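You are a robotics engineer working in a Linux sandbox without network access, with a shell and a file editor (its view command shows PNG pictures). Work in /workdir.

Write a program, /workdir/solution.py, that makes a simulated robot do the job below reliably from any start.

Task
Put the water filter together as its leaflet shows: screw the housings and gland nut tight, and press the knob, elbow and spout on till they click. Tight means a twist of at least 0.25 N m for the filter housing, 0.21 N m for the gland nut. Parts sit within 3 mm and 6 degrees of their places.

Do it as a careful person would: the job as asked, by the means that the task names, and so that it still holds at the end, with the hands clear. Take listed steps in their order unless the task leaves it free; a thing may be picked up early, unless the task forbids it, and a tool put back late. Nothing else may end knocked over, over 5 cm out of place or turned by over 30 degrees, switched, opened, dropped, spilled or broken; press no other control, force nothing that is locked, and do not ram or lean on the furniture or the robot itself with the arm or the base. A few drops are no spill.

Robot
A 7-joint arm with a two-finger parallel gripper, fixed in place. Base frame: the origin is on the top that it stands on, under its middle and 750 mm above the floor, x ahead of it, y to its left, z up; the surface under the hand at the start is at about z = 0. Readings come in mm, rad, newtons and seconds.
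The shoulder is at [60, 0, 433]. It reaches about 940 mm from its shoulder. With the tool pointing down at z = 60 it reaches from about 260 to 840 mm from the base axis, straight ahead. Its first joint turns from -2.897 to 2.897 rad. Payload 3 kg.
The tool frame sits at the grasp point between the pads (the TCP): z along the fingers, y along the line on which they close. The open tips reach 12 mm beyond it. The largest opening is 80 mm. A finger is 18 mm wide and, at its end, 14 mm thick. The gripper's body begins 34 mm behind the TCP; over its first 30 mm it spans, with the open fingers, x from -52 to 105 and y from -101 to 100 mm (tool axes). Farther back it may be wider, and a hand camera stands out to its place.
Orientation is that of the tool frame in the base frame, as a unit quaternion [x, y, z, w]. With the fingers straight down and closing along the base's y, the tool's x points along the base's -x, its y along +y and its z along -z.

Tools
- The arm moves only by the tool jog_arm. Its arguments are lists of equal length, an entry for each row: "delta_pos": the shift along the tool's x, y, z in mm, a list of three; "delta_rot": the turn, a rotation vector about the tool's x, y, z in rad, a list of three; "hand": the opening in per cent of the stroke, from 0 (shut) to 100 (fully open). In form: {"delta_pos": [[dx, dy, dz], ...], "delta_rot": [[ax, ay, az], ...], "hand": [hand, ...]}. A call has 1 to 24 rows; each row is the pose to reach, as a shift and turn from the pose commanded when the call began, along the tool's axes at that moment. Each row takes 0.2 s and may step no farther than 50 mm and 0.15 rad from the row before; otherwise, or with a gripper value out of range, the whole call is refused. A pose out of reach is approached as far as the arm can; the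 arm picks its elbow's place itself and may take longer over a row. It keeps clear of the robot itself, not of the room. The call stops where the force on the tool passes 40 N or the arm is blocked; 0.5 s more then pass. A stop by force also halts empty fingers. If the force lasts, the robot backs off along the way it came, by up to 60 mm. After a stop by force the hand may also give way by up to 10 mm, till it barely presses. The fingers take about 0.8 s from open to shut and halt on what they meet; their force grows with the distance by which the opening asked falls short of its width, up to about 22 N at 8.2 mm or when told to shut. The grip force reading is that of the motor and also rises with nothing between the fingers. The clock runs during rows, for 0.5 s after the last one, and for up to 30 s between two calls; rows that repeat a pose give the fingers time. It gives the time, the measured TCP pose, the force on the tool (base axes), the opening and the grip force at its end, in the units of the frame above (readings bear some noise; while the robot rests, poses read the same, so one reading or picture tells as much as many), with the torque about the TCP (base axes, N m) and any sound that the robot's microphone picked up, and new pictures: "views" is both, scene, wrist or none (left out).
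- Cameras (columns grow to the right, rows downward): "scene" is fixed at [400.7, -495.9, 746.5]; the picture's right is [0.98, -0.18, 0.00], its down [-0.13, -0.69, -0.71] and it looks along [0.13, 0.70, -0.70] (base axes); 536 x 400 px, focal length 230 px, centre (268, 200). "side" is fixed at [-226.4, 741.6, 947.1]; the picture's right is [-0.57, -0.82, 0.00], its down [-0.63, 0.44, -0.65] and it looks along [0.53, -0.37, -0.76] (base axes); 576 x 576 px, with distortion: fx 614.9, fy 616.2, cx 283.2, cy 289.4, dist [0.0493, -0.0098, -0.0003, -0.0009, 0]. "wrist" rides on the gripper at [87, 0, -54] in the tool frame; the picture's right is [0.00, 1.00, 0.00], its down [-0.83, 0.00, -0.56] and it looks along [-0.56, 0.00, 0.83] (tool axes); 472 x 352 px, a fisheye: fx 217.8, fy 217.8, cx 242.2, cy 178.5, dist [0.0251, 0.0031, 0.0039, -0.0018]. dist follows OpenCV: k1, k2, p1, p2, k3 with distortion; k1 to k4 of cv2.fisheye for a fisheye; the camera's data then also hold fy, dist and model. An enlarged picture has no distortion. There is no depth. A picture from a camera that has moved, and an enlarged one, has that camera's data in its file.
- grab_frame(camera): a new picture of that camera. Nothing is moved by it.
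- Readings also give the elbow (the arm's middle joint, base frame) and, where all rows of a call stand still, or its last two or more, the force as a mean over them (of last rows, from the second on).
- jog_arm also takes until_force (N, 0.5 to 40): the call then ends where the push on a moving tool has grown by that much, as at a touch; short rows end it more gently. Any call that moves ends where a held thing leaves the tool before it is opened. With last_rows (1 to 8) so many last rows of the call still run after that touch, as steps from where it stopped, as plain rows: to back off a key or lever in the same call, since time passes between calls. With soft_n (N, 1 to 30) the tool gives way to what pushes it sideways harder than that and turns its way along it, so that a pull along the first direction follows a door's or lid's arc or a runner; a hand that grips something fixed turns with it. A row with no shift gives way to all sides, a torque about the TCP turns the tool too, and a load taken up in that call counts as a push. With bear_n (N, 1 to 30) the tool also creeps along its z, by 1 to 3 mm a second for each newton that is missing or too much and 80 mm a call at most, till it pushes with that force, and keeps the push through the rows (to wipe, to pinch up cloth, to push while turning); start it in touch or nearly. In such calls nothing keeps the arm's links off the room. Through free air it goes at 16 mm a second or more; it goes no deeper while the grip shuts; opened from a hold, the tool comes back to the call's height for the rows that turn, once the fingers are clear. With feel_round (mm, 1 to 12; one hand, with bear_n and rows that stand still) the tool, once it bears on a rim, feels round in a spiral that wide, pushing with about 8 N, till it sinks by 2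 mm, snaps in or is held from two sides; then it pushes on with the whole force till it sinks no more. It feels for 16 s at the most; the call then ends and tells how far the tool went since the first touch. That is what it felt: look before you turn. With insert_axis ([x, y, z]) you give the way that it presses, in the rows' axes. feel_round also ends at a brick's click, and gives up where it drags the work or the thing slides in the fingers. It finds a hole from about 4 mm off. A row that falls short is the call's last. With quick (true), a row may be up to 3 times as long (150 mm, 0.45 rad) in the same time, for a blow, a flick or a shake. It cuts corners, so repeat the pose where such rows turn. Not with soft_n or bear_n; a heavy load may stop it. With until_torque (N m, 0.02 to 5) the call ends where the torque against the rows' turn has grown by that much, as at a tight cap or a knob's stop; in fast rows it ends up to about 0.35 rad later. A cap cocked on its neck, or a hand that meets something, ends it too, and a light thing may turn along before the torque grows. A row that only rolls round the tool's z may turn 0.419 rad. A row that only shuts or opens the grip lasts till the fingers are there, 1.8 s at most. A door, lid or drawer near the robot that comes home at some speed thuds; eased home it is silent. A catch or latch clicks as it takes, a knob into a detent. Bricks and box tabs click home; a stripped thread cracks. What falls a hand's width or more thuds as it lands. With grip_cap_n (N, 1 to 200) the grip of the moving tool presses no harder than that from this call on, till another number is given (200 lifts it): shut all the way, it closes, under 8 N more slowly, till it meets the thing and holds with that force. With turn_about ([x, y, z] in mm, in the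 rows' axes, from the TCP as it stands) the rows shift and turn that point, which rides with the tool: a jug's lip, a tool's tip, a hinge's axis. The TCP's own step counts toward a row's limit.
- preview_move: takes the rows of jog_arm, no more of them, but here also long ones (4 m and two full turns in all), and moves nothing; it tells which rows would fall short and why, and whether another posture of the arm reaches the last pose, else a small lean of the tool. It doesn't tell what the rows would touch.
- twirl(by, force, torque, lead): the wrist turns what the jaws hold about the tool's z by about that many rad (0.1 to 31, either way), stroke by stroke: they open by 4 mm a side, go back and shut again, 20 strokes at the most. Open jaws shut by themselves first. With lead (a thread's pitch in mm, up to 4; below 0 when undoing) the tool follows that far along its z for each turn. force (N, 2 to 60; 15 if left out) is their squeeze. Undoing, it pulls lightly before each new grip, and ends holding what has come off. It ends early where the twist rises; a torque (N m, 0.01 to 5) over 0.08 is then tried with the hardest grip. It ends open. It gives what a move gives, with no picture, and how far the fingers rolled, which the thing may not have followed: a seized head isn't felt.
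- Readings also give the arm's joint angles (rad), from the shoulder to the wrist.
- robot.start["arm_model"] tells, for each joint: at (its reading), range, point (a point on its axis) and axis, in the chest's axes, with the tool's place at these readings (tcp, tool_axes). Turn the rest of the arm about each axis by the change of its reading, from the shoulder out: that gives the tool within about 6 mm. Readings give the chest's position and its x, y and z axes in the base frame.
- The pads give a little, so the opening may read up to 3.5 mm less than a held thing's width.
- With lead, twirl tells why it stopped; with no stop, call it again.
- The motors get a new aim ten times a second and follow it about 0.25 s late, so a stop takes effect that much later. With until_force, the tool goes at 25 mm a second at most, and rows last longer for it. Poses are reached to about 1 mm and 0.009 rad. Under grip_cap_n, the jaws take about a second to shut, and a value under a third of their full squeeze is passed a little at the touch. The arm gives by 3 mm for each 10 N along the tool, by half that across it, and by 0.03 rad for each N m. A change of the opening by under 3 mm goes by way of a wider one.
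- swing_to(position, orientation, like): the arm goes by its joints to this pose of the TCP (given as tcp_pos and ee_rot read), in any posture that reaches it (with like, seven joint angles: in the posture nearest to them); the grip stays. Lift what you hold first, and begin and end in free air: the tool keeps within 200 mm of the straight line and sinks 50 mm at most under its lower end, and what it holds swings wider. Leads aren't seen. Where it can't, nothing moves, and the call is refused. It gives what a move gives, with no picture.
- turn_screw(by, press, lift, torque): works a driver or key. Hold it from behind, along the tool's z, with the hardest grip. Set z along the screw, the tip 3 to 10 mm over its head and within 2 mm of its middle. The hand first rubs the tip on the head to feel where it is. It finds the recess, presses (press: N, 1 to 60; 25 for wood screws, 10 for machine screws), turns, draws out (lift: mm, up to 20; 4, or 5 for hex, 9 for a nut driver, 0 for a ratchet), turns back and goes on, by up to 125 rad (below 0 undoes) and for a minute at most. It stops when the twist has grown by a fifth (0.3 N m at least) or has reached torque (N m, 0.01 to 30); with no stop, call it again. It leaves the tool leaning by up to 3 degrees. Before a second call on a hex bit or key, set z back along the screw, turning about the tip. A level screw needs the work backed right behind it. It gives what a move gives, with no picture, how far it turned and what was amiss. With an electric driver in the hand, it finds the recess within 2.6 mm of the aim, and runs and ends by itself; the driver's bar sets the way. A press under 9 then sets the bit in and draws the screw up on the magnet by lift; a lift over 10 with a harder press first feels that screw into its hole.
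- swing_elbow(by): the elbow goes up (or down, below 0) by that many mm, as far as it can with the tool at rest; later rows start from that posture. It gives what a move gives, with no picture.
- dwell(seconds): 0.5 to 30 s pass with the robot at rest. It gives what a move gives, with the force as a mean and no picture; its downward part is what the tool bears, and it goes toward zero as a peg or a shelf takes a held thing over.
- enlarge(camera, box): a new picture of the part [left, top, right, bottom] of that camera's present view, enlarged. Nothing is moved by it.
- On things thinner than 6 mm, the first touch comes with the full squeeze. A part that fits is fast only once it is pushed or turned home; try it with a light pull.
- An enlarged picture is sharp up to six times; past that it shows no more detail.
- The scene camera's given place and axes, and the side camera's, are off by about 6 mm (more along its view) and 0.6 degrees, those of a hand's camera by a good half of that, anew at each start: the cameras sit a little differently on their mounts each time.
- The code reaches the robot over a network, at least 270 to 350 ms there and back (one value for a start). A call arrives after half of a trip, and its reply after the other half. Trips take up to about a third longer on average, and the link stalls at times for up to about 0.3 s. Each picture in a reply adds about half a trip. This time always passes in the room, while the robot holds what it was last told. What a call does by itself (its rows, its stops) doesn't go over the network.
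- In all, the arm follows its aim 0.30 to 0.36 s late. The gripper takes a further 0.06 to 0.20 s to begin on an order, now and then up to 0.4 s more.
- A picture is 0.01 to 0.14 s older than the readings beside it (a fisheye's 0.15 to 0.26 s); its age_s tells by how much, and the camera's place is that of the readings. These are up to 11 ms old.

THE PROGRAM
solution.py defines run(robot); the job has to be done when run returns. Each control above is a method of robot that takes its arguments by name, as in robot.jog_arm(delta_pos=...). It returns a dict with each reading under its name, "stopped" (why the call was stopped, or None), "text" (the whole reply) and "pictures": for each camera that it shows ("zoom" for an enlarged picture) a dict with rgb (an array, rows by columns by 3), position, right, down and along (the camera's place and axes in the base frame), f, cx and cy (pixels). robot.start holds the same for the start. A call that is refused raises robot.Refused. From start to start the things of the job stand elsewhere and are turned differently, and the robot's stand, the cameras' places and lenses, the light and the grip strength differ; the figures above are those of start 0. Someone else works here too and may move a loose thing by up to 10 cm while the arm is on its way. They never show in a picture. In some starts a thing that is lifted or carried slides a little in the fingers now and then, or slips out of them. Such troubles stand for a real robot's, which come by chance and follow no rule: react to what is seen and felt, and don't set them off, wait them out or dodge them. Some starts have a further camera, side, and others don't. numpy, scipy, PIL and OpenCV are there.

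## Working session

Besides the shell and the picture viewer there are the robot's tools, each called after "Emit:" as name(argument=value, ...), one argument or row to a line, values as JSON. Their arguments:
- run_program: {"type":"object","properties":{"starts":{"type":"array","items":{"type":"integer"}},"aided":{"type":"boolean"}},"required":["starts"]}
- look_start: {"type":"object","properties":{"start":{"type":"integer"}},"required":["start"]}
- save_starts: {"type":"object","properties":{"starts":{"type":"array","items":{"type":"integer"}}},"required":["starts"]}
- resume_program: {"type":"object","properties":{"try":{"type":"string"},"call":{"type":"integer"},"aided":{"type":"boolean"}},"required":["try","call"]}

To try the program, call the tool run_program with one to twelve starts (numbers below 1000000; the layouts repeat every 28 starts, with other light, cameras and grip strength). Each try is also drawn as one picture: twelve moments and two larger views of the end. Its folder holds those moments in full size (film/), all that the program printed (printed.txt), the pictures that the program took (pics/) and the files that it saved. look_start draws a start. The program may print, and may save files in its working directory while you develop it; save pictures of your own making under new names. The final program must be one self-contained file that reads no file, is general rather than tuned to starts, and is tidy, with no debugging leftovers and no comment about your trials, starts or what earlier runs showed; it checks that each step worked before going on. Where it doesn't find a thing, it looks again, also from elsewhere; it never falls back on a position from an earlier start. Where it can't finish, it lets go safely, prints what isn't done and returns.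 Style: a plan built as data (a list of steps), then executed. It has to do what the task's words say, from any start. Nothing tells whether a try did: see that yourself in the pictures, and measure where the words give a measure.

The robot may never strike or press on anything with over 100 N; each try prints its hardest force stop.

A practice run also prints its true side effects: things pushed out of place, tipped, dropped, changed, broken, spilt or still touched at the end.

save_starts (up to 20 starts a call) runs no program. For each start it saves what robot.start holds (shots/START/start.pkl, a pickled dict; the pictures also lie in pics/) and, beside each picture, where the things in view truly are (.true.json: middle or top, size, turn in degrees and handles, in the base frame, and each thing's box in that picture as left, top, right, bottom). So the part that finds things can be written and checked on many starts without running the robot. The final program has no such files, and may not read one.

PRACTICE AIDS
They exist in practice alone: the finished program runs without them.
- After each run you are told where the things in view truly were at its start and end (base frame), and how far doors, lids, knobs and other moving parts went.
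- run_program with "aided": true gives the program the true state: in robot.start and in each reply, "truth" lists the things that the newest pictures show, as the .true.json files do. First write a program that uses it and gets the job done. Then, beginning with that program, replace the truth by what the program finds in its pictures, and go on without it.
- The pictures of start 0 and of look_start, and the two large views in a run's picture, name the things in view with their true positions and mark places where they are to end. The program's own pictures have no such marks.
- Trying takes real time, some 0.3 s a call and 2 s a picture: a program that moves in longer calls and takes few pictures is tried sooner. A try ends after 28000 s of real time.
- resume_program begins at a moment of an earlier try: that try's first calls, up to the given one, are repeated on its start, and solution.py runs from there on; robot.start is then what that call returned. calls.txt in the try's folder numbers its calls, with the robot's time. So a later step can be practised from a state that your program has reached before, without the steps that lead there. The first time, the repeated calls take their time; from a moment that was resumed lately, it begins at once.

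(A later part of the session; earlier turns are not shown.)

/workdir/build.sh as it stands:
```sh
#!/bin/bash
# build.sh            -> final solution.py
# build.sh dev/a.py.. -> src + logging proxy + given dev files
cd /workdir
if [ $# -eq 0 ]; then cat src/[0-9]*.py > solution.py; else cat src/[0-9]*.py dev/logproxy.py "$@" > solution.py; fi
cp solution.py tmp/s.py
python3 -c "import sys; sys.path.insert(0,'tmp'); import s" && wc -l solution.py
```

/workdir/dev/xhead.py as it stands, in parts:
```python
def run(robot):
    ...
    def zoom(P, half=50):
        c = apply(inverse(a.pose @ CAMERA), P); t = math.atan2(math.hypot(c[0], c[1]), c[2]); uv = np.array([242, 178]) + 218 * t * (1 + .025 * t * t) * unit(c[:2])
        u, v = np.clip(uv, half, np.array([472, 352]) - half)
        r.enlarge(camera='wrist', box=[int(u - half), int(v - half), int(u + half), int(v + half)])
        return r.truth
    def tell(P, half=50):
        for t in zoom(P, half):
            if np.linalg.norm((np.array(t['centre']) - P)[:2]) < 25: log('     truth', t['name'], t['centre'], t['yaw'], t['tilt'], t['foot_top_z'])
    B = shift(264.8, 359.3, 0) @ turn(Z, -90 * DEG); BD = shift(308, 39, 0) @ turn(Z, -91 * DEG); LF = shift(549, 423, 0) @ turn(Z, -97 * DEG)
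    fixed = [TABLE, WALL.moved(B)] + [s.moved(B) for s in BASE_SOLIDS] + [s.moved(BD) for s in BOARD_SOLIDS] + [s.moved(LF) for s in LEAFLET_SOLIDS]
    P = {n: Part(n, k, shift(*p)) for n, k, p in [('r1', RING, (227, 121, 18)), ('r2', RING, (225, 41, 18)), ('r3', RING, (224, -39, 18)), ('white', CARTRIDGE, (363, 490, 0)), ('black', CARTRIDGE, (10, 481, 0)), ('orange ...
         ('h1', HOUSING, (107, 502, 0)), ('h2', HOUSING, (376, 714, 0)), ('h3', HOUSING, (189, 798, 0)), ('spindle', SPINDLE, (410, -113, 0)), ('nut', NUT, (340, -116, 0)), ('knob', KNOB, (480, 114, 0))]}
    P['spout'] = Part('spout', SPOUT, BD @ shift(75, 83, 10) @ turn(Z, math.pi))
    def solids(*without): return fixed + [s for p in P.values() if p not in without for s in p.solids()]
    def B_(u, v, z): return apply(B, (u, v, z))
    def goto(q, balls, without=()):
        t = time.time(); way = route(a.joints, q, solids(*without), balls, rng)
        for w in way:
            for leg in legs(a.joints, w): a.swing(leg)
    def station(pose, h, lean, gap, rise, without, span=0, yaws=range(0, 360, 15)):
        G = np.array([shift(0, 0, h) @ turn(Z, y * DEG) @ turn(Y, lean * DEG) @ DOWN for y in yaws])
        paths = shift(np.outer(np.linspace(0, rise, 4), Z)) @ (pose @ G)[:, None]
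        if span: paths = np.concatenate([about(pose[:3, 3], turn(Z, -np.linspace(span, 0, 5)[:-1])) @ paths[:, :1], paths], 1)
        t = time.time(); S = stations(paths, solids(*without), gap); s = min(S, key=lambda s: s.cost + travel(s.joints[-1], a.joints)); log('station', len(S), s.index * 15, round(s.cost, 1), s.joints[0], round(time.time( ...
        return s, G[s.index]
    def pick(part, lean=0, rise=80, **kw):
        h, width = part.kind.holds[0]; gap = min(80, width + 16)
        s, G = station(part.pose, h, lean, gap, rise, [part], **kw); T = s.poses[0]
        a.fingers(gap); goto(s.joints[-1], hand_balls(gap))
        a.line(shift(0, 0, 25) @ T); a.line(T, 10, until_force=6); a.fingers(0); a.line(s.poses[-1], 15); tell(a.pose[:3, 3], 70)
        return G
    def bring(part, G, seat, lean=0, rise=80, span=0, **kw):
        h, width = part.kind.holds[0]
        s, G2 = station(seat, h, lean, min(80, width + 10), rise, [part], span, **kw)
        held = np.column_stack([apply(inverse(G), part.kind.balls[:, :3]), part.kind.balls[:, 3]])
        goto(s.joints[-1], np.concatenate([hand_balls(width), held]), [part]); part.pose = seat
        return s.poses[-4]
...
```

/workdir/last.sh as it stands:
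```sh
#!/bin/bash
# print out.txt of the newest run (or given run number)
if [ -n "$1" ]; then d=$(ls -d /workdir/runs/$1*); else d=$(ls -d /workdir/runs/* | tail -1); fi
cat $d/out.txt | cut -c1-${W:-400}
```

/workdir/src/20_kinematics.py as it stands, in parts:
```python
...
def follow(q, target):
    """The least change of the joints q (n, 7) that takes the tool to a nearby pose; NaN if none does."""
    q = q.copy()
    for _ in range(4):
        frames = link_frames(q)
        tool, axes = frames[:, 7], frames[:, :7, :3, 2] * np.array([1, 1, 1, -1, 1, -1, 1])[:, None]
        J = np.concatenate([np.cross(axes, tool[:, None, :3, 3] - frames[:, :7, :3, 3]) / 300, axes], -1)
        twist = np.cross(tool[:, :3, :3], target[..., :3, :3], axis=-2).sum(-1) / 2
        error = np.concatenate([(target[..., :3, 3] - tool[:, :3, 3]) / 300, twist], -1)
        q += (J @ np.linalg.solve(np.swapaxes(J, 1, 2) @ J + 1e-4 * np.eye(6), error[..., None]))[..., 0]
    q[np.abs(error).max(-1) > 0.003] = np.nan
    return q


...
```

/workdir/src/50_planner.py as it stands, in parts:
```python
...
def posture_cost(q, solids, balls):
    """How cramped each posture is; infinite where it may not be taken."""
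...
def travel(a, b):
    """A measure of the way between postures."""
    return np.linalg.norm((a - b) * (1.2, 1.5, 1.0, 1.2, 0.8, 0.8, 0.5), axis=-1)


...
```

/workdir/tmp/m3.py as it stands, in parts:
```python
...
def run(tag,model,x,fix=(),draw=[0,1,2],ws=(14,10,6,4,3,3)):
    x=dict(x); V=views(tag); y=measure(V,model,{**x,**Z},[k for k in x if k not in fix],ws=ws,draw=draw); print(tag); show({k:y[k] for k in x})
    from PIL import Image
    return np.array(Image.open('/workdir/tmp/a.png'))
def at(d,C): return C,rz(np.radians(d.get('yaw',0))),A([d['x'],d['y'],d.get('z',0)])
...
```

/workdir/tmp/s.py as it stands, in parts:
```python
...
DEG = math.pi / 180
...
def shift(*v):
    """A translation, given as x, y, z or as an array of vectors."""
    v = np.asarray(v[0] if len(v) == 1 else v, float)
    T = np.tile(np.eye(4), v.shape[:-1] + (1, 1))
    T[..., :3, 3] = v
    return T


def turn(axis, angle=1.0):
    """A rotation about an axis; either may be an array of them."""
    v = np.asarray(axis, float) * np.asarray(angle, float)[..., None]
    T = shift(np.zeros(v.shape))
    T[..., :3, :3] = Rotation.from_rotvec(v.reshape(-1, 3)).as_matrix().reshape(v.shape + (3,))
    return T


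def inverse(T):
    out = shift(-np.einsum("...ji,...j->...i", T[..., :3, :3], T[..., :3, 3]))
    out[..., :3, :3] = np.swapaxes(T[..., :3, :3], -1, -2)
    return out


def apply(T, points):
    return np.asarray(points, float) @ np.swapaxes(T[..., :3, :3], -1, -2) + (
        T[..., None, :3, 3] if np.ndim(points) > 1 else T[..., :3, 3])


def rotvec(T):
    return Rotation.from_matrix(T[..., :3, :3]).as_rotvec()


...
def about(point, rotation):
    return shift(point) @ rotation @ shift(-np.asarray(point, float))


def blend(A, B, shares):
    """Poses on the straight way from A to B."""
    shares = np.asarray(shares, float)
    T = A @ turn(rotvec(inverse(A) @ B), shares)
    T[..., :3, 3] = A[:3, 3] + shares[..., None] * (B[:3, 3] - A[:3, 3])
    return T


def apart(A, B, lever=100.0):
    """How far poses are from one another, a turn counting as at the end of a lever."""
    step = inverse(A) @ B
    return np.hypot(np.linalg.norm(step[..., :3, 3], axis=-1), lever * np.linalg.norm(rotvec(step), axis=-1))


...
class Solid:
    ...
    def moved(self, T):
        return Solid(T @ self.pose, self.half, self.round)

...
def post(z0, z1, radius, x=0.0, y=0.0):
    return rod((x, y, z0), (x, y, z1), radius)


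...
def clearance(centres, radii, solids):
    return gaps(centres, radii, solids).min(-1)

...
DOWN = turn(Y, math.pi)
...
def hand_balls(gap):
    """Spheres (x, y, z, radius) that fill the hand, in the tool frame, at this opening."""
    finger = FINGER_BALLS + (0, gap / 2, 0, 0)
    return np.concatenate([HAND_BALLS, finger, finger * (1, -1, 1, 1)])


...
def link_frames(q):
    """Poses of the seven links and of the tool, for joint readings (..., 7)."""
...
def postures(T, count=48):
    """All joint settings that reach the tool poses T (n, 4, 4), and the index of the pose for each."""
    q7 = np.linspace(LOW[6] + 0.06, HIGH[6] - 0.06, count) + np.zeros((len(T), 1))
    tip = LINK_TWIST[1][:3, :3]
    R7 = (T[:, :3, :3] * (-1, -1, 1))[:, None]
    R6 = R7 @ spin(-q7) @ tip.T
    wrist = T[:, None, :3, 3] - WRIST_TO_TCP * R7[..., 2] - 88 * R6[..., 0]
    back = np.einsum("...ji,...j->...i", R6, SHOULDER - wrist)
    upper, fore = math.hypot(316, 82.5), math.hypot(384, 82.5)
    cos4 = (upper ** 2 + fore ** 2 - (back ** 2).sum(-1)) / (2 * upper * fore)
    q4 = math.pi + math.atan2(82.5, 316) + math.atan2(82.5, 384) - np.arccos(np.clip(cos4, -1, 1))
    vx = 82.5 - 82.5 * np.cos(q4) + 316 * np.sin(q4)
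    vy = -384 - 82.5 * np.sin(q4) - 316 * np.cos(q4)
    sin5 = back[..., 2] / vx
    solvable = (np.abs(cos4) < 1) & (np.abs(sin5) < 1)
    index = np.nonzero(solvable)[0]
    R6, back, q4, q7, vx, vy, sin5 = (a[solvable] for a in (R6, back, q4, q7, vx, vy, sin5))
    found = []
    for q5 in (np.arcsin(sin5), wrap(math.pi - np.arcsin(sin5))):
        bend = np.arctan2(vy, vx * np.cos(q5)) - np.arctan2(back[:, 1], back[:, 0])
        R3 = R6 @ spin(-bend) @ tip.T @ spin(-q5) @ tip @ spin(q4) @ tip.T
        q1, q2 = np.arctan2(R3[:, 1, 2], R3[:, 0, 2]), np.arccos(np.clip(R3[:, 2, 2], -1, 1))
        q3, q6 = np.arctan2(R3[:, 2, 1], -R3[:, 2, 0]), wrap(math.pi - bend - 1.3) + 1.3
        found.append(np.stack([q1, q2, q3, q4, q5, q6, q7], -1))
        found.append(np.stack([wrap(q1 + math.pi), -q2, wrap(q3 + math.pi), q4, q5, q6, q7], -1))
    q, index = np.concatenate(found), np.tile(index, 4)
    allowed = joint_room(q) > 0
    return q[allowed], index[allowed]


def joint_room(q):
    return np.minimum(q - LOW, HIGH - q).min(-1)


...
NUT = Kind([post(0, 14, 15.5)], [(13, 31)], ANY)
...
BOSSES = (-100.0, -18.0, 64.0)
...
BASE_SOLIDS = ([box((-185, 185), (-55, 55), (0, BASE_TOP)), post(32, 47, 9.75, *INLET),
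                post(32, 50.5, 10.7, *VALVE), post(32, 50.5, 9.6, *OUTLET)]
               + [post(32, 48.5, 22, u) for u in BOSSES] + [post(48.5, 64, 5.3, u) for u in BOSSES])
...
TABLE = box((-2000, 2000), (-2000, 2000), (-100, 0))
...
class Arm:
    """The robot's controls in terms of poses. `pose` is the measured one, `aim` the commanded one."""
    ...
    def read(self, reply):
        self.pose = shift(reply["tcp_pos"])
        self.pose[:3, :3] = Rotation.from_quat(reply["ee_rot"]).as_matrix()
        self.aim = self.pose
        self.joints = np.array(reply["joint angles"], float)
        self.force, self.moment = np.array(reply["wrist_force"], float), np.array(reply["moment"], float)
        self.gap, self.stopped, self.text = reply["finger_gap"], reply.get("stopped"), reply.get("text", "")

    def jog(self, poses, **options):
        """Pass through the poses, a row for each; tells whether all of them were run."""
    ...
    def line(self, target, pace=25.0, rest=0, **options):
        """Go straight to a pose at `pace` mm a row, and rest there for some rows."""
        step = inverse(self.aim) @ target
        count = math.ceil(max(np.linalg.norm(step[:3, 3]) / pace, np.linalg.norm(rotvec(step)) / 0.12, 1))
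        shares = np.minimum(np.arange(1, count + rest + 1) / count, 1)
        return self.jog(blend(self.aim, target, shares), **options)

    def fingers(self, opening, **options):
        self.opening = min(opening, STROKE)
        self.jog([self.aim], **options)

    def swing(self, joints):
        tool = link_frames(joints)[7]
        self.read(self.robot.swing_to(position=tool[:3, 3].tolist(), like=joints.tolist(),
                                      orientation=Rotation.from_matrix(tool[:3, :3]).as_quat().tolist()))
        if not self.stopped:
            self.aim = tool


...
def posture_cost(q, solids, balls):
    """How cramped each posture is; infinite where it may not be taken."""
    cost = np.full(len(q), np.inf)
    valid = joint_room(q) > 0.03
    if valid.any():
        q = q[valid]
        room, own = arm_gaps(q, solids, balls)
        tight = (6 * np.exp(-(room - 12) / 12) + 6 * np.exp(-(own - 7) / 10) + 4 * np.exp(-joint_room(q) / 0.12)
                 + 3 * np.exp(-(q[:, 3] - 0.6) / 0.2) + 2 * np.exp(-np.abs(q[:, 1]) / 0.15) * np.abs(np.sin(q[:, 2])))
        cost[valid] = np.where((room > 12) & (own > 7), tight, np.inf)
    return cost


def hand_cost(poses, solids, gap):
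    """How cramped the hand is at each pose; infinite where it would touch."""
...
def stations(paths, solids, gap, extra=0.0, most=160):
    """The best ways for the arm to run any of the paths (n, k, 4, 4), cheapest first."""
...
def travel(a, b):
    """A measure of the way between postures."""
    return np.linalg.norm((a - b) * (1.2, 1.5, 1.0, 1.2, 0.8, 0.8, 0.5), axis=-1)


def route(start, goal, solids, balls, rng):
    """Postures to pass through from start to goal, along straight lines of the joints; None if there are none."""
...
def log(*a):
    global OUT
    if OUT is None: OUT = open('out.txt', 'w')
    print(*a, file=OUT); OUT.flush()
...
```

View /workdir/runs/016_start12/film.png

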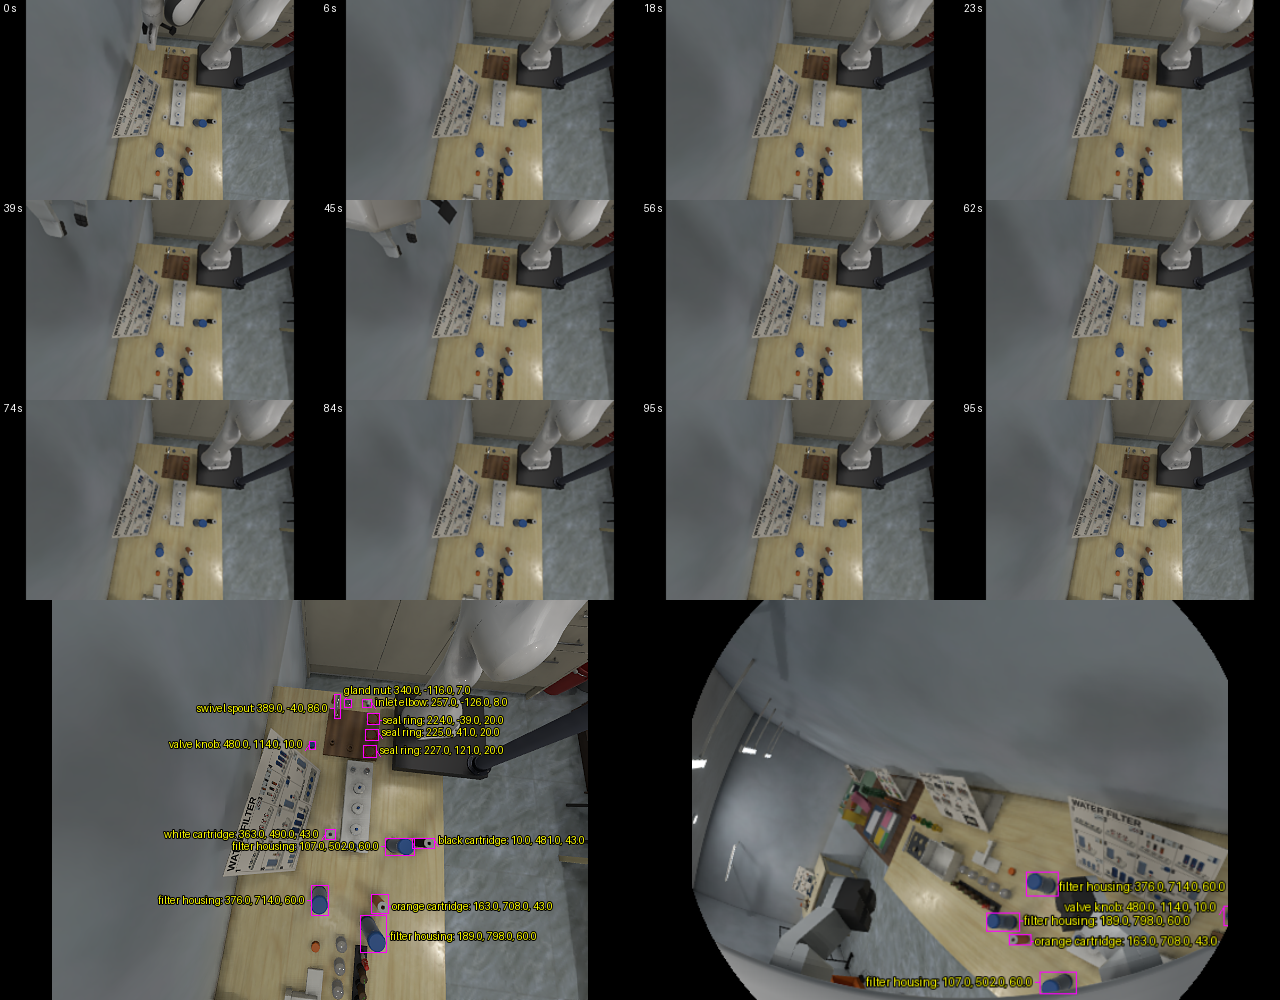

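```bash
cd /workdir && cat > dev/x1.py <<'E'
SCRIPT = '''
P['r1'].pose = B @ shift(64, 0, 32); P['orange'].pose = B @ shift(64, 0, 48); P['h1'].pose = B @ shift(64, 0, 36)
a.opening = 0
home0 = a.joints.copy(); sol = solids(P['spindle']); balls = hand_balls(7)
def attempt(q):
    try:
        b = Arm(robot); b.swing(q); a.joints = b.joints; return 'ok %.2f' % np.abs(b.joints - q).max() + (' STOP' + b.stopped if b.stopped else '')
    except robot.Refused as e: return 'REF'
for dq in (-2.6, -3.2):
  home = home0 + np.array([dq, 0, 0, 0, 0, 0, 0])
  for w in route(a.joints, home, sol, balls, rng):
      log([attempt(q) for q in np.linspace(a.joints, w, 6)[1:]])
  for goal in ([2.42, 0.14, -1.66, 2.79, -2.49, -0.12, -0.39], [2.62, 0.4, -1.72, 2.68, -2.68, -0.39, 0.51], [1.73, 0.31, -1.01, 2.59, -2.53, -0.46, -0.34], [2.7, -0.13, -2.08, 2.88, -2.13, 0.16, -0.95]):
    goal = np.array(goal) + np.array([dq, 0, 0, 0, 0, 0, 0])
    for f in (1, .8, .6, .4):
        res = attempt(home + f * (goal - home)); log(dq, f, res)
        if res[0] == 'o': log('back', attempt(home)); break
'''
E
./build.sh dev/xhead.py dev/x1.py
```

```text
613 solution.py
```

Emit:
resume_program(
  try="014_start12",
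  call=137,
)

```text
start 12: the program ran to its end; ended at 410 s after 40 calls; force stops 0; side effects: wf spindle is still touched; picture: runs/018_start12/film.png
truly, at the start (base frame, mm): seal ring middle [227.0, 121.0, 20.0], turned -91.0 degrees; white cartridge middle [363.0, 490.0, 43.0], turned 5.0 degrees; seal ring middle [225.0, 41.0, 20.0], turned -91.0 degrees; black cartridge middle [10.0, 481.0, 43.0], turned 140.0 degrees; seal ring middle [224.0, -39.0, 20.0], turned -91.0 degrees; orange cartridge middle [163.0, 708.0, 43.0], turned 89.0 degrees; valve spindle middle [410.0, -113.0, 22.0], turned -118.0 degrees; filter housing middle [189.0, 798.0, 60.0], turned 76.0 degrees; filter housing middle [376.0, 714.0, 60.0], turned -127.0 degrees; filter housing middle [107.0, 502.0, 60.0], turned -71.0 degrees; gland nut middle [340.0, -116.0, 7.0], turned -111.0 degrees; valve knob middle [480.0, 114.0, 10.0], turned -85.0 degrees; swivel spout middle [389.0, -4.0, 86.0], turned 179.0 degrees; inlet elbow middle [257.0, -126.0, 8.0], turned -95.0 degrees; filter parts board middle [308.0, 39.0, 22.0], turned -91.0 degrees; water filter leaflet middle [549.0, 423.0, 133.0], turned -97.0 degrees
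truly, at the end (base frame, mm): seal ring middle [265.0, 296.0, 34.0], turned -167.0 degrees; white cartridge middle [363.0, 490.0, 43.0], turned 5.0 degrees; seal ring middle [225.0, 41.0, 20.0], turned -91.0 degrees; black cartridge middle [10.0, 481.0, 43.0], turned 140.0 degrees; seal ring middle [224.0, -39.0, 20.0], turned -91.0 degrees; orange cartridge middle [265.0, 295.0, 91.0], turned 29.0 degrees; valve spindle middle [-128.0, -205.0, 185.0], turned -62.0 degrees; filter housing middle [189.0, 798.0, 60.0], turned 76.0 degrees; filter housing middle [376.0, 714.0, 60.0], turned -127.0 degrees; filter housing middle [265.0, 296.0, 96.0], turned 179.0 degrees; gland nut middle [340.0, -116.0, 7.0], turned -111.0 degrees; valve knob middle [480.0, 114.0, 10.0], turned -85.0 degrees; swivel spout middle [389.0, -4.0, 86.0], turned 179.0 degrees; inlet elbow middle [257.0, -126.0, 8.0], turned -95.0 degrees
```

```bash
cd /workdir && ./last.sh | head -70
```

```text
['ok 0.03', 'ok 0.01', 'ok 0.01', 'ok 0.01', 'ok 0.01']
-2.6 1 REF
-2.6 0.8 ok 0.04
back ok 0.01
-2.6 1 REF
-2.6 0.8 REF
-2.6 0.6 ok 0.01
back ok 0.01
-2.6 1 REF
-2.6 0.8 REF
-2.6 0.6 REF
-2.6 0.4 ok 0.02
back ok 0.01
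-2.6 1 ok 0.01
back ok 0.01
['ok 0.01', 'ok 0.01', 'ok 0.01', 'REF', 'REF']
['REF', 'REF', 'REF', 'REF', 'REF']
-3.2 1 REF
-3.2 0.8 ok 0.03
back REF
-3.2 1 ok 0.08
back REF
-3.2 1 ok 0.02
back REF
-3.2 1 REF
-3.2 0.8 REF
-3.2 0.6 REF
-3.2 0.4 REF
```

```bash
cd /workdir && cat > dev/x1.py <<'E'
SCRIPT = '''
P['r1'].pose = B @ shift(64, 0, 32); P['orange'].pose = B @ shift(64, 0, 48); P['h1'].pose = B @ shift(64, 0, 36)
a.fingers(7)
home = np.array([2.13, -0.44, -1.88, 2.71, -1.51, 0.56, 0.1]); sol = solids(); balls = hand_balls(7)
def attempt(q):
    try:
        t = r.last['time_s']; a.swing(q); return 'ok %.2f %.1fs' % (np.abs(a.joints - q).max(), r.last['time_s'] - t) + (' STOP' + a.stopped if a.stopped else '')
    except robot.Refused as e: return 'REF'
def walk(q):
    for w in route(a.joints, q, sol, balls, rng): log('=', [attempt(q) for q in np.linspace(a.joints, w, 4)[1:]])
walk(home)
for goal in ([2.42, 0.14, -1.66, 2.79, -2.49, -0.12, -0.39], [2.62, 0.4, -1.72, 2.68, -2.68, -0.39, 0.51], [1.73, 0.31, -1.01, 2.59, -2.53, -0.46, -0.34], [2.7, -0.13, -2.08, 2.88, -2.13, 0.16, -0.95]):
    goal = np.array(goal)
    for f in (1, .8, .6, .4):
        res = attempt(home + f * (goal - home)); log('=', f, res)
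        if res[0] == 'o': log('= back', attempt(home)); break
def pick_q(p):
    S = stations((shift(p) @ turn(Z, 60 * DEG) @ DOWN)[None, None], [TABLE], 7); return min(S, key=lambda s: s.cost + 3 * travel(s.joints[0], np.array([1, .5, 0, 1.8, 0, .8, 0]))).joints[0]
q1, q2 = pick_q((290, 720, 100)), pick_q((450, 640, 100)); walk(q1)
log('= through', clearance(apply(link_frames(np.linspace(q1, q2, 9))[:, 7], balls[:, :3]), balls[:, 3], sol), attempt(q2))
'''
E
./build.sh dev/xhead.py dev/x1.py
```

```text
616 solution.py
```

Emit:
resume_program(
  try="012_start12",
  call=128,
)

```text
start 12: the program ran to its end; ended at 380 s after 19 calls; force stops 0; side effects: none; picture: runs/019_start12/film.png
truly, at the start (base frame, mm): seal ring middle [227.0, 121.0, 20.0], turned -91.0 degrees; white cartridge middle [363.0, 490.0, 43.0], turned 5.0 degrees; seal ring middle [225.0, 41.0, 20.0], turned -91.0 degrees; black cartridge middle [10.0, 481.0, 43.0], turned 140.0 degrees; seal ring middle [224.0, -39.0, 20.0], turned -91.0 degrees; orange cartridge middle [163.0, 708.0, 43.0], turned 89.0 degrees; valve spindle middle [410.0, -113.0, 22.0], turned -118.0 degrees; filter housing middle [189.0, 798.0, 60.0], turned 76.0 degrees; filter housing middle [376.0, 714.0, 60.0], turned -127.0 degrees; filter housing middle [107.0, 502.0, 60.0], turned -71.0 degrees; gland nut middle [340.0, -116.0, 7.0], turned -111.0 degrees; valve knob middle [480.0, 114.0, 10.0], turned -85.0 degrees; swivel spout middle [389.0, -4.0, 86.0], turned 179.0 degrees; inlet elbow middle [257.0, -126.0, 8.0], turned -95.0 degrees; filter parts board middle [308.0, 39.0, 22.0], turned -91.0 degrees; water filter leaflet middle [549.0, 423.0, 133.0], turned -97.0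 degrees
truly, at the end (base frame, mm): seal ring middle [265.0, 296.0, 34.0], turned -167.0 degrees; white cartridge middle [363.0, 490.0, 43.0], turned 5.0 degrees; seal ring middle [225.0, 41.0, 20.0], turned -91.0 degrees; black cartridge middle [10.0, 481.0, 43.0], turned 140.0 degrees; seal ring middle [224.0, -39.0, 20.0], turned -91.0 degrees; orange cartridge middle [265.0, 295.0, 91.0], turned 29.0 degrees; filter housing middle [189.0, 798.0, 60.0], turned 76.0 degrees; filter housing middle [440.0, 692.0, 28.0], turned -91.0 degrees; filter housing middle [265.0, 296.0, 96.0], turned 179.0 degrees; gland nut middle [340.0, -116.0, 7.0], turned -111.0 degrees; valve knob middle [480.0, 114.0, 10.0], turned -85.0 degrees; swivel spout middle [389.0, -4.0, 86.0], turned 179.0 degrees; inlet elbow middle [257.0, -126.0, 8.0], turned -95.0 degrees; water filter leaflet middle [549.0, 423.0, 133.0], turned -97.0 degrees; filler cap middle [370.0, 890.0, 8.0], turned -90.0 degrees; grow dome middle [280.0, 868.0, 19.0], turned -90.0 degrees
```

```bash
cd /workdir && ./last.sh | grep "^=" | head -70
```

```text
= ['ok 0.08 2.0s', 'ok 0.06 1.9s', 'ok 0.03 1.8s']
= 1 ok 0.02 2.5s
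= back ok 0.03 2.6s
= 1 ok 0.06 2.6s
= back ok 0.03 2.7s
= 1 ok 0.01 2.5s
= back ok 0.02 2.6s
= 1 ok 0.14 2.6s
= back ok 0.03 2.6s
= ['ok 0.07 2.3s', 'ok 0.04 2.1s', 'ok 0.02 2.0s']
= ['ok 0.02 1.3s', 'ok 0.03 1.4s', 'ok 0.01 1.3s']
= through [ 14.    11.88  -2.12  -8.81 -10.65  -5.6    8.22  14.    10.55] ok 0.02 2.4s
```

```bash
cd /workdir && cat > tmp/t1.py <<'E'
import sys; sys.path.insert(0,'/workdir/tmp')
from s import *
home = np.array([2.13, -0.44, -1.88, 2.71, -1.51, 0.56, 0.1])
def rep(goal,tag):
    F=link_frames(np.linspace(home,goal,41))[:,7]
    up=F[0,:3,:3].T@Z
    tilt=np.degrees(np.arccos(np.clip((F[:,:3,:3]@up)[:,2],-1,1)))
    tz=np.degrees(np.arccos(-F[:,2,2]))
    dev=np.degrees(np.linalg.norm(rotvec(inverse(blend(F[0],F[-1],np.linspace(0,1,41)))@F),axis=-1))
    print(tag,'held tilt max %.1f end %.1f | z tilt %.1f %.1f max %.1f| dev %.1f'%(tilt.max(),tilt[-1],tz[0],tz[-1],tz.max(),dev.max()))
G=[[2.42, 0.14, -1.66, 2.79, -2.49, -0.12, -0.39], [2.62, 0.4, -1.72, 2.68, -2.68, -0.39, 0.51], [1.73, 0.31, -1.01, 2.59, -2.53, -0.46, -0.34], [2.7, -0.13, -2.08, 2.88, -2.13, 0.16, -0.95]]
for g,fs in zip(G,[[(1,'REF'),(.8,'ok')],[(1,'REF'),(.8,'REF'),(.6,'ok')],[(.6,'REF'),(.4,'ok')],[(1,'border')]]):
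    for f,t in fs: rep(home+f*(np.array(g)-home),t)
for g,t in [([2.6,-0.34,-2.04,2.89,-2.15,0.35,-1.04],'ok'),([2.5,-0.45,-2.09,2.86,-2.26,0.27,-1.61],'ok'),([2.42,-0.33,-1.98,2.88,-2.2,0.17,-1.61],'ok'),([2.22,-0.08,-1.67,2.84,-2.32,-0.07,-1.33],'REF'),([2.73,0.28,-2.22,2.91,-1.94,-0.39,-1.66],'REF'),([2.72,0.43,-2.06,2.87,-2.05,-0.38,-0.86],'REF'),([1.81,0.31,-0.97,2.76,-2.2,-0.05,-0.06],'REF')]: rep(np.array(g),t)
E
python3 tmp/t1.py; awk 'NR>137{printf "%.1f ", $2-p} {p=$2}' runs/018_start12/calls.txt; echo;  awk 'NR>137{printf "%.1f ", $2-p} {p=$2}' runs/015_start12/calls.txt
```

```text
REF held tilt max 17.7 end 17.7 | z tilt 15.0 15.8 max 25.8| dev 10.1
ok held tilt max 15.2 end 15.2 | z tilt 15.0 21.9 max 25.8| dev 6.2
REF held tilt max 18.1 end 18.1 | z tilt 15.0 16.0 max 28.2| dev 18.0
REF held tilt max 13.2 end 9.1 | z tilt 15.0 20.2 max 28.2| dev 11.5
ok held tilt max 13.2 end 11.4 | z tilt 15.0 26.4 max 28.2| dev 6.5
REF held tilt max 15.6 end 13.7 | z tilt 15.0 27.2 max 30.5| dev 8.0
ok held tilt max 15.5 end 15.5 | z tilt 15.0 30.5 max 30.5| dev 3.6
border held tilt max 18.0 end 18.0 | z tilt 15.0 16.2 max 18.4| dev 0.8
ok held tilt max 17.8 end 17.8 | z tilt 15.0 15.9 max 17.1| dev 1.0
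ok held tilt max 17.9 end 17.9 | z tilt 15.0 15.9 max 16.0| dev 3.8
ok held tilt max 17.9 end 17.9 | z tilt 15.0 15.8 max 16.8| dev 2.9
REF held tilt max 18.1 end 18.1 | z tilt 15.0 16.0 max 22.1| dev 3.3
REF held tilt max 18.1 end 18.1 | z tilt 15.0 16.2 max 17.6| dev 2.5
REF held tilt max 18.1 end 18.1 | z tilt 15.0 16.4 max 21.6| dev 4.7
REF held tilt max 18.0 end 18.0 | z tilt 15.0 15.7 max 29.5| dev 15.5
2.1 2.2 2.0 2.1 2.0 4.0 3.7 3.7 2.8 3.3 2.1 3.1 3.1 1.5 1.3 1.3 6.9 2.5 3.0 
3.0 2.8 3.6 3.5 4.7 3.5 
```

```bash
cd /workdir
python3 - <<'E'
s=open('/workdir/src/50_planner.py').read()
s=s.replace('''    return np.linalg.norm((a - b) * (1.2, 1.5, 1.0, 1.2, 0.8, 0.8, 0.5), axis=-1)''','''    return np.linalg.norm(a - b, axis=-1)''')
s+='''

def rows_along(start, way):
    """Tool poses, close enough to be rows, along the joint lines from start through the way."""
    q = np.concatenate([np.linspace(a, b, 40) for a, b in zip([start, *way], way)])
    poses = link_frames(q)[:, 7]
    steps = np.maximum(apart(poses[:-1], poses[1:], 250) / 30, np.abs(np.diff(q, axis=0)).max(-1) / 0.13)
    done = np.concatenate([[0], np.cumsum(steps)])
    marks = np.linspace(0, done[-1], int(done[-1]) + 2)[1:]
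    return link_frames(np.stack([np.interp(marks, done, column) for column in q.T], -1))[:, 7]


def tracked(start, poses):
    """The joints that the arm takes when it is jogged through the poses from the joints `start`."""
    track = [np.atleast_2d(start)]
    for pose in poses:
        track.append(follow(track[-1], pose))
    return np.concatenate(track[1:])


def carrying(start, station, solids, balls, rng):
    """Rows that take a held part to a station, and their cost with the postures that they lead to."""
    way = route(start, station.joints[-1], solids, balls, rng)
    if way is None:
        return None, np.inf
    rows = rows_along(start, way)
    track = tracked(start, np.concatenate([rows, station.poses[::-1]]))
    cost = posture_cost(track, solids, balls[::3])
    planned = posture_cost(station.joints, solids, balls[::3]).max()
    return rows, station.cost - planned + cost[len(rows):].max() + 0.5 * cost[:len(rows)].max() + 0.05 * len(rows)
'''
open('/workdir/src/50_planner.py','w').write(s)
s=open('/workdir/src/20_kinematics.py').read()
s=s.replace('''    q = q.copy()
    for _ in range(4):''','''    q, lost = np.nan_to_num(q), np.isnan(q).any(-1)
    for _ in range(4):''').replace("q[np.abs(error).max(-1) > 0.003] = np.nan","q[lost | (np.abs(error).max(-1) > 0.003)] = np.nan")
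open('/workdir/src/20_kinematics.py','w').write(s)
s=open('/workdir/dev/xhead.py').read()
s=s.replace("        return s, G[s.index]","        station.all = S; return s, G[s.index]")
s=s.replace("        goto(s.joints[-1], np.concatenate([hand_balls(width), held]), [part]); part.pose = seat","""        t = time.time(); S = sorted(station.all, key=lambda s: s.cost + 2 * travel(s.joints[-1], a.joints))[:8]
        C = [carrying(a.joints, s, solids(part), np.concatenate([hand_balls(width), held]), rng) for s in S]; k = int(np.argmin([c[1] for c in C])); s = S[k]
        pred = tracked(a.joints, C[k][0])[-1]; log('carry', np.array([c[1] for c in C]), len(C[k][0]), round(time.time() - t, 1))
        a.jog(C[k][0]); log('  pred err', a.joints - pred, 'plan err', a.joints - s.joints[-1]); part.pose = seat""")
open('/workdir/dev/xhead.py','w').write(s)
E
cat > dev/x1.py <<'E'
SCRIPT = '''
P['r1'].pose = B @ shift(64, 0, 32); P['orange'].pose = B @ shift(64, 0, 48); P['h1'].pose = B @ shift(64, 0, 36)
V = B_(140, -26, 50)
log('SPINDLE')
T = bring(P['spindle'], pick(P['spindle'], 16), B @ shift(140, -26, 32), 16)
a.line(up(28, T)); tell(V, 60)
a.line(up(-5, T), 3, until_force=4); tell(V, 60); a.fingers(22); a.line(up(60, T)); tell(V, 25)
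log('NUT')
NUT.holds[0] = (14.5, 31)
T = bring(P['nut'], pick(P['nut'], 20), B @ shift(140, -26, 42), 20, 80, 1.0)
a.line(up(40, T)); tell(V + 30 * Z, 70)
a.line(up(-5, T), 3, until_force=4); tell(V, 60)
T = a.aim
for k in range(26):
    ang = np.linspace(0, 1.0, 11)[1:]
    ok = a.jog(shift(np.outer(-ang * 2 / math.tau, Z)) @ about(V, turn(Z, -ang)) @ T, until_torque=0.1); tell(V, 60)
    if not ok: break
    a.fingers(40); T = up(-2 / math.tau, T); a.jog(about(V, turn(Z, -ang[::-1] + .1)) @ T); a.fingers(0)
'''
E
sed -i 's/B = shift(264.8, 359.3, 0)/B = shift(265, 359.7, 0)/' dev/xhead.py; ./build.sh dev/xhead.py dev/x1.py
```

```text
647 solution.py
```

Emit:
resume_program(
  try="012_start12",
  call=128,
  aided=true,
)

```text
start 12: the program crashed; ended at 396 s after 27 calls; force stops 0; side effects: wf nut is still touched; picture: runs/020_start12/film.png
truly, at the start (base frame, mm): seal ring middle [227.0, 121.0, 20.0], turned -91.0 degrees; white cartridge middle [363.0, 490.0, 43.0], turned 5.0 degrees; seal ring middle [225.0, 41.0, 20.0], turned -91.0 degrees; black cartridge middle [10.0, 481.0, 43.0], turned 140.0 degrees; seal ring middle [224.0, -39.0, 20.0], turned -91.0 degrees; orange cartridge middle [163.0, 708.0, 43.0], turned 89.0 degrees; valve spindle middle [410.0, -113.0, 22.0], turned -118.0 degrees; filter housing middle [189.0, 798.0, 60.0], turned 76.0 degrees; filter housing middle [376.0, 714.0, 60.0], turned -127.0 degrees; filter housing middle [107.0, 502.0, 60.0], turned -71.0 degrees; gland nut middle [340.0, -116.0, 7.0], turned -111.0 degrees; valve knob middle [480.0, 114.0, 10.0], turned -85.0 degrees; swivel spout middle [389.0, -4.0, 86.0], turned 179.0 degrees; inlet elbow middle [257.0, -126.0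, 8.0], turned -95.0 degrees; filter parts board middle [308.0, 39.0, 22.0], turned -91.0 degrees; water filter leaflet middle [549.0, 423.0, 133.0], turned -97.0 degrees
truly, at the end (base frame, mm): seal ring middle [265.0, 296.0, 34.0], turned -167.0 degrees; white cartridge middle [363.0, 490.0, 43.0], turned 5.0 degrees; seal ring middle [225.0, 41.0, 20.0], turned -91.0 degrees; black cartridge middle [10.0, 481.0, 43.0], turned 140.0 degrees; seal ring middle [224.0, -39.0, 20.0], turned -91.0 degrees; orange cartridge middle [265.0, 295.0, 91.0], turned 29.0 degrees; valve spindle middle [412.0, -111.0, 22.0], turned -110.0 degrees; filter housing middle [189.0, 798.0, 60.0], turned 76.0 degrees; filter housing middle [376.0, 714.0, 60.0], turned -127.0 degrees; filter housing middle [265.0, 296.0, 96.0], turned 179.0 degrees; gland nut middle [340.0, -116.0, 87.0], turned -111.0 degrees; valve knob middle [480.0, 114.0, 10.0], turned -85.0 degrees; swivel spout middle [389.0, -4.0, 86.0], turned 179.0 degrees; inlet elbow middle [257.0, -126.0, 8.0], turned -95.0 degrees; filter parts board middle [308.0, 39.0, 22.0], turned -91.0 degrees
Traceback (most recent call last):
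  File "solution.py", line 628, in run
    exec(SCRIPT, {**globals(), **locals()})
    ~~~~^^^^^^^^^^^^^^^^^^^^^^^^^^^^^^^^^^^
  File "<string>", line 10, in <module>
  File "solution.py", line 620, in bring
    s, G2 = station(seat, h, lean, min(80, width + 10), rise, [part], span, **kw)
            ~~~~~~~^^^^^^^^^^^^^^^^^^^^^^^^^^^^^^^^^^^^^^^^^^^^^^^^^^^^^^^^^^^^^^
  File "solution.py", line 610, in station
    t = time.time(); S = stations(paths, solids(*without), gap); s = min(S, key=lambda s: s.cost + travel(s.joints[-1], a.joints)); log('station', len(S), s.index * 15, round(s.cost, 1), s.joints[0], round(time.time() - t, 2))
                                                                     ~~~^^^^^^^^^^^^^^^^^^^^^^^^^^^^^^^^^^^^^^^^^^^^^^^^^^^^^^^^^^
ValueError: min() iterable argument is empty
```

```bash
cd /workdir && W=200 ./last.sh | grep -v "n=1 d=\|r=.*h=40.0 >\|swing" | head -70
```

```text
SPINDLE
station 160 330 0.4 [ 1.69 -1.02 -2.31  2.39 -1.29  0.8   1.01] 0.12
  #4 jog_a n=3 d=-15.2,0,52.9 r=0,-0,0 h=23.0 > t347 p 410.2,-114,63 F 1,0.2,0 M -0.02,-0.03,-0.02 g 22.9  
  #5 jog_a n=3 d=-6.9,0,24 r=-0,0,-0 h=23.0 until_force=6 > t349 p 410,-113.3,37.5 F -0.6,0.2,-0.7 M 0,0.01,0 g 22.9  
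  #7 jog_a n=6 d=22.1,0,-76.9 r=-0,0,-0 h=0.0 > t353 p 410.5,-112.7,109.6 F 1,0.5,0.4 M 0.03,-0.02,-0.01 g 0.0 row 6: the held thing left the tool; the commanded pose is now the measured one 
     truth valve spindle [412.0, -111.0, 22.0] -110.0 0 [0.0, 44.0]
station 160 300 2.9 [ 0.5   0.49  0.24  2.68 -2.63  0.33 -0.34] 0.04
carry [  inf   inf 12.83  9.19   inf   inf   inf 10.39] 46 1.9
  #9 jog_a n=24 d=79,223.5,-188.3 r=0.779,-0.804,-1.927 h=0.0 > t361 p 501.3,92.4,312.7 F -0.3,0.4,-0.5 M 0.02,0.01,-0.01 g 0.0  
  #10 jog_a n=22 d=-125.9,306.1,-45.3 r=-0.02,-0.573,-2.014 h=0.0 > t368 p 238.2,219,148.9 F -0.5,-0.4,0.2 M -0.01,-0.02,0.03 g 0.0  
  pred err [-2.08  0.55  2.25 -0.09 -0.25 -0.25  0.49] plan err [-0.2   0.    0.18  0.02  0.07  0.03 -0.1 ]
  #11 jog_a n=3 d=-14.3,-0,50 r=-0,-0,-0 h=0.0 > t369 p 239.5,219.5,95.1 F -0.1,0.1,-1 M 0.01,0.02,0.02 g 0.0  
  #13 jog_a n=11 d=-9.1,0,31.7 r=0,0,0 h=0.0 until_force=4 > t373 p 239.6,219,64.3 F -0.2,-0.6,0.2 M -0.01,0,-0.03 g 0.0 row 11: TOUCH 
  #16 jog_a n=3 d=17.9,0,-62.5 r=-0,0,-0 h=22.0 > t377 p 239.2,219.8,129 F -0.7,0.5,0.1 M 0.02,-0.04,0.02 g 21.9  
NUT
station 160 300 3.0 [-1.16  0.79  0.39  2.57 -0.88  0.26  1.11] 0.12
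  #23 jog_a n=3 d=-18.8,0,51.7 r=0,-0,0 h=47.0 > t390 p 338.9,-115.8,41.4 F 0.8,-0.4,0.6 M 0.01,0.02,0.02 g 46.9  
  #24 jog_a n=3 d=-8.6,0,23.5 r=0,0,-0 h=47.0 until_force=6 > t392 p 339.8,-116.7,14.5 F 0,0.3,0.1 M -0.01,0,-0.01 g 46.9  
  #26 jog_a n=6 d=27.4,0,-75.2 r=0,0,0 h=0.0 > t396 p 340.6,-116.2,94.5 F 0.6,0.2,-0.7 M 0.01,0.01,0.01 g 29.6  
     truth gland nut [340.0, -116.0, 87.0] -111.0 0 [80.0, 94.0]
```

```bash
cd /workdir && python3 - <<'E'
s=open('/workdir/src/20_kinematics.py').read()
s=s.replace("allowed = joint_room(q) > 0\n","allowed = (joint_room(q) > 0) & (np.abs(q[:, 2]) < 1.8)\n")
open('/workdir/src/20_kinematics.py','w').write(s)
s=open('/workdir/src/50_planner.py').read()
s=s.replace("+ 3 * np.exp(-(q[:, 3] - 0.6) / 0.2) + 2 * np.exp(-np.abs(q[:, 1]) / 0.15) * np.abs(np.sin(q[:, 2])))","+ 3 * np.exp(-(q[:, 3] - 0.6) / 0.2) + q[:, 2] ** 2 * (0.8 + 2 * np.exp(-np.abs(q[:, 1]) / 0.15)))")
open('/workdir/src/50_planner.py','w').write(s)
E
./build.sh dev/xhead.py dev/x1.py; cat > tmp/t1.py <<'E'
import sys; sys.path.insert(0,'/workdir/tmp')
from s import *
for B in (shift(265, 360, 0) @ turn(Z, -90 * DEG), shift(265, 60, 0) @ turn(Z, -90 * DEG), shift(230,-145,0)@turn(Z,-135*DEG), shift(265,260,0)@turn(Z,-90*DEG)):
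  sol=[TABLE]+[s.moved(B) for s in BASE_SOLIDS+[post(36,156,27.6,u) for u in BOSSES]]
  print(B[:2,3])
  for lean in (0,10,20,30,40,-20,-30,-40):
    yaws=np.arange(-180,180,10)
    T=B@shift(140,-26,56)@turn(Z,yaws*DEG)@turn(Y,lean*DEG)@DOWN
    c=hand_cost(T,sol,41)
    q,i=postures(T,96); pc=posture_cost(q,sol,hand_balls(41)[::3]); best=[pc[i==k].min() if (i==k).any() else np.inf for k in range(len(T))]
    f=lambda c:''.join('.' if not np.isfinite(x) else str(min(9,int(x))) for x in c)
    print('%4d'%lean,f(c),f(c+best))
E
python3 tmp/t1.py
```

```text
647 solution.py
[265. 360.]
   0 ............2.................78.... ............3.................79....
  10 ...........21........8.............. ...........22........8..............
  20 ..........402........33............. ..........513........43.............
  30 ..........332.......9217............ ..........444.......9218............
  40 ..........7.44......5102............ ..........7.6.......6212............
 -20 ...33............................18. ...43............................29.
 -30 ..8118..........................5... ..8218..............................
 -40 ..5103.........................6.... ..5113..............................
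[265.  60.]
   0 ............2.................78.... ............3.................79....
  10 ...........21........8.............. ...........33........8..............
  20 ..........402........33............. ..........846........44.............
  30 ..........535.......9217............ ....................9318............
  40 ....................5102............ ....................6213............
 -20 ...33............................... ...43...............................
 -30 ..8118.............................. ..9229..............................
 -40 ..5103.............................. ..5113..............................
[ 230. -145.]
   0 ..2.................7............... ..3.................7...............
  10 ....................21.............. ....................32..............
  20 ....................302............. ....................413.............
  30 ....................2007............ ....................2118............
  40 ................63321002............ ................64321112............
 -20 10002..............................3 11113..............................3
 -30 000008............................71 111118............................82
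 -40 000003............................40 001113............................41
[265. 260.]
   0 ............2.................78.... ............3.................79....
  10 ...........21........8.............. ...........32........8..............
  20 ..........402........33............. ..........636........43.............
  30 ..........535.......9217............ ..........9.........9218............
  40 ....................5102............ ....................6213............
 -20 ...33............................... ...43...............................
 -30 ..8118.............................. ..8218..............................
 -40 ..5103.............................. ..6213..............................
```

```bash
cd /workdir && python3 - <<'E'
import pickle
print({tuple(round(x) for x in pickle.load(open(f'shots/{s}/start.pkl','rb'))['chest position']) for s in range(28)})
E
cat > dev/x1.py <<'E'
SCRIPT = '''
P['r1'].pose = B @ shift(64, 0, 32); P['orange'].pose = B @ shift(64, 0, 48); P['h1'].pose = B @ shift(64, 0, 36)
V = B_(140, -26, 50)
log('SPINDLE')
T = bring(P['spindle'], pick(P['spindle'], 16), B @ shift(140, -26, 32), 16)
a.line(up(28, T)); tell(V, 60)
a.line(up(-5, T), 3, until_force=4); tell(V, 60); a.fingers(22); a.line(up(60, T)); tell(V, 25)
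log('NUT')
NUT.holds[0] = (14.5, 31)
T = bring(P['nut'], pick(P['nut'], 20), B @ shift(140, -26, 42), 20, 80, 0.4, yaws=range(0, 360, 5))
a.line(up(40, T)); tell(V + 30 * Z, 70)
a.line(up(-5, T), 3, until_force=4); tell(V, 60)
T = a.aim
for k in range(60):
    ang = np.linspace(0, 0.4, 5)[1:]
    ok = a.jog(shift(np.outer(-ang * 2 / math.tau, Z)) @ about(V, turn(Z, -ang)) @ T, until_torque=0.1)
    if k % 4 == 0 or not ok: tell(V, 60)
    if not ok: break
    a.fingers(40); T = up(-.8 / math.tau, T); a.jog(about(V, turn(Z, -ang[::-1] + .1)) @ T); a.fingers(0)
'''
E
./build.sh dev/xhead.py dev/x1.py
```

```text
{(0, 0, 433)}
648 solution.py
```

Emit:
resume_program(
  try="012_start12",
  call=128,
  aided=true,
)

```text
start 12: the program ran to its end; ended at 734 s after 233 calls; force stops 0; side effects: wf nut is still touched; picture: runs/021_start12/film.png
truly, at the start (base frame, mm): seal ring middle [227.0, 121.0, 20.0], turned -91.0 degrees; white cartridge middle [363.0, 490.0, 43.0], turned 5.0 degrees; seal ring middle [225.0, 41.0, 20.0], turned -91.0 degrees; black cartridge middle [10.0, 481.0, 43.0], turned 140.0 degrees; seal ring middle [224.0, -39.0, 20.0], turned -91.0 degrees; orange cartridge middle [163.0, 708.0, 43.0], turned 89.0 degrees; valve spindle middle [410.0, -113.0, 22.0], turned -118.0 degrees; filter housing middle [189.0, 798.0, 60.0], turned 76.0 degrees; filter housing middle [376.0, 714.0, 60.0], turned -127.0 degrees; filter housing middle [107.0, 502.0, 60.0], turned -71.0 degrees; gland nut middle [340.0, -116.0, 7.0], turned -111.0 degrees; valve knob middle [480.0, 114.0, 10.0], turned -85.0 degrees; swivel spout middle [389.0, -4.0, 86.0], turned 179.0 degrees; inlet elbow middle [257.0, -126.0, 8.0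], turned -95.0 degrees; filter parts board middle [308.0, 39.0, 22.0], turned -91.0 degrees; water filter leaflet middle [549.0, 423.0, 133.0], turned -97.0 degrees
truly, at the end (base frame, mm): seal ring middle [265.0, 296.0, 34.0], turned -167.0 degrees; white cartridge middle [363.0, 490.0, 43.0], turned 5.0 degrees; seal ring middle [225.0, 41.0, 20.0], turned -91.0 degrees; black cartridge middle [10.0, 481.0, 43.0], turned 140.0 degrees; seal ring middle [224.0, -39.0, 20.0], turned -91.0 degrees; orange cartridge middle [265.0, 295.0, 91.0], turned 29.0 degrees; valve spindle middle [239.0, 219.0, 54.0], turned -148.0 degrees; filter housing middle [189.0, 798.0, 60.0], turned 76.0 degrees; filter housing middle [376.0, 714.0, 60.0], turned -127.0 degrees; filter housing middle [265.0, 295.0, 96.0], turned 179.0 degrees; gland nut middle [239.0, 219.0, 46.0], turned -175.0 degrees; valve knob middle [480.0, 114.0, 10.0], turned -85.0 degrees; swivel spout middle [389.0, -4.0, 86.0], turned 179.0 degrees; inlet elbow middle [257.0, -126.0, 8.0], turned -95.0 degrees; filter base middle [265.0, 359.0, 32.0], turned -90.0 degrees; filter parts board middle [308.0, 39.0, 22.0], turned -91.0 degrees
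```

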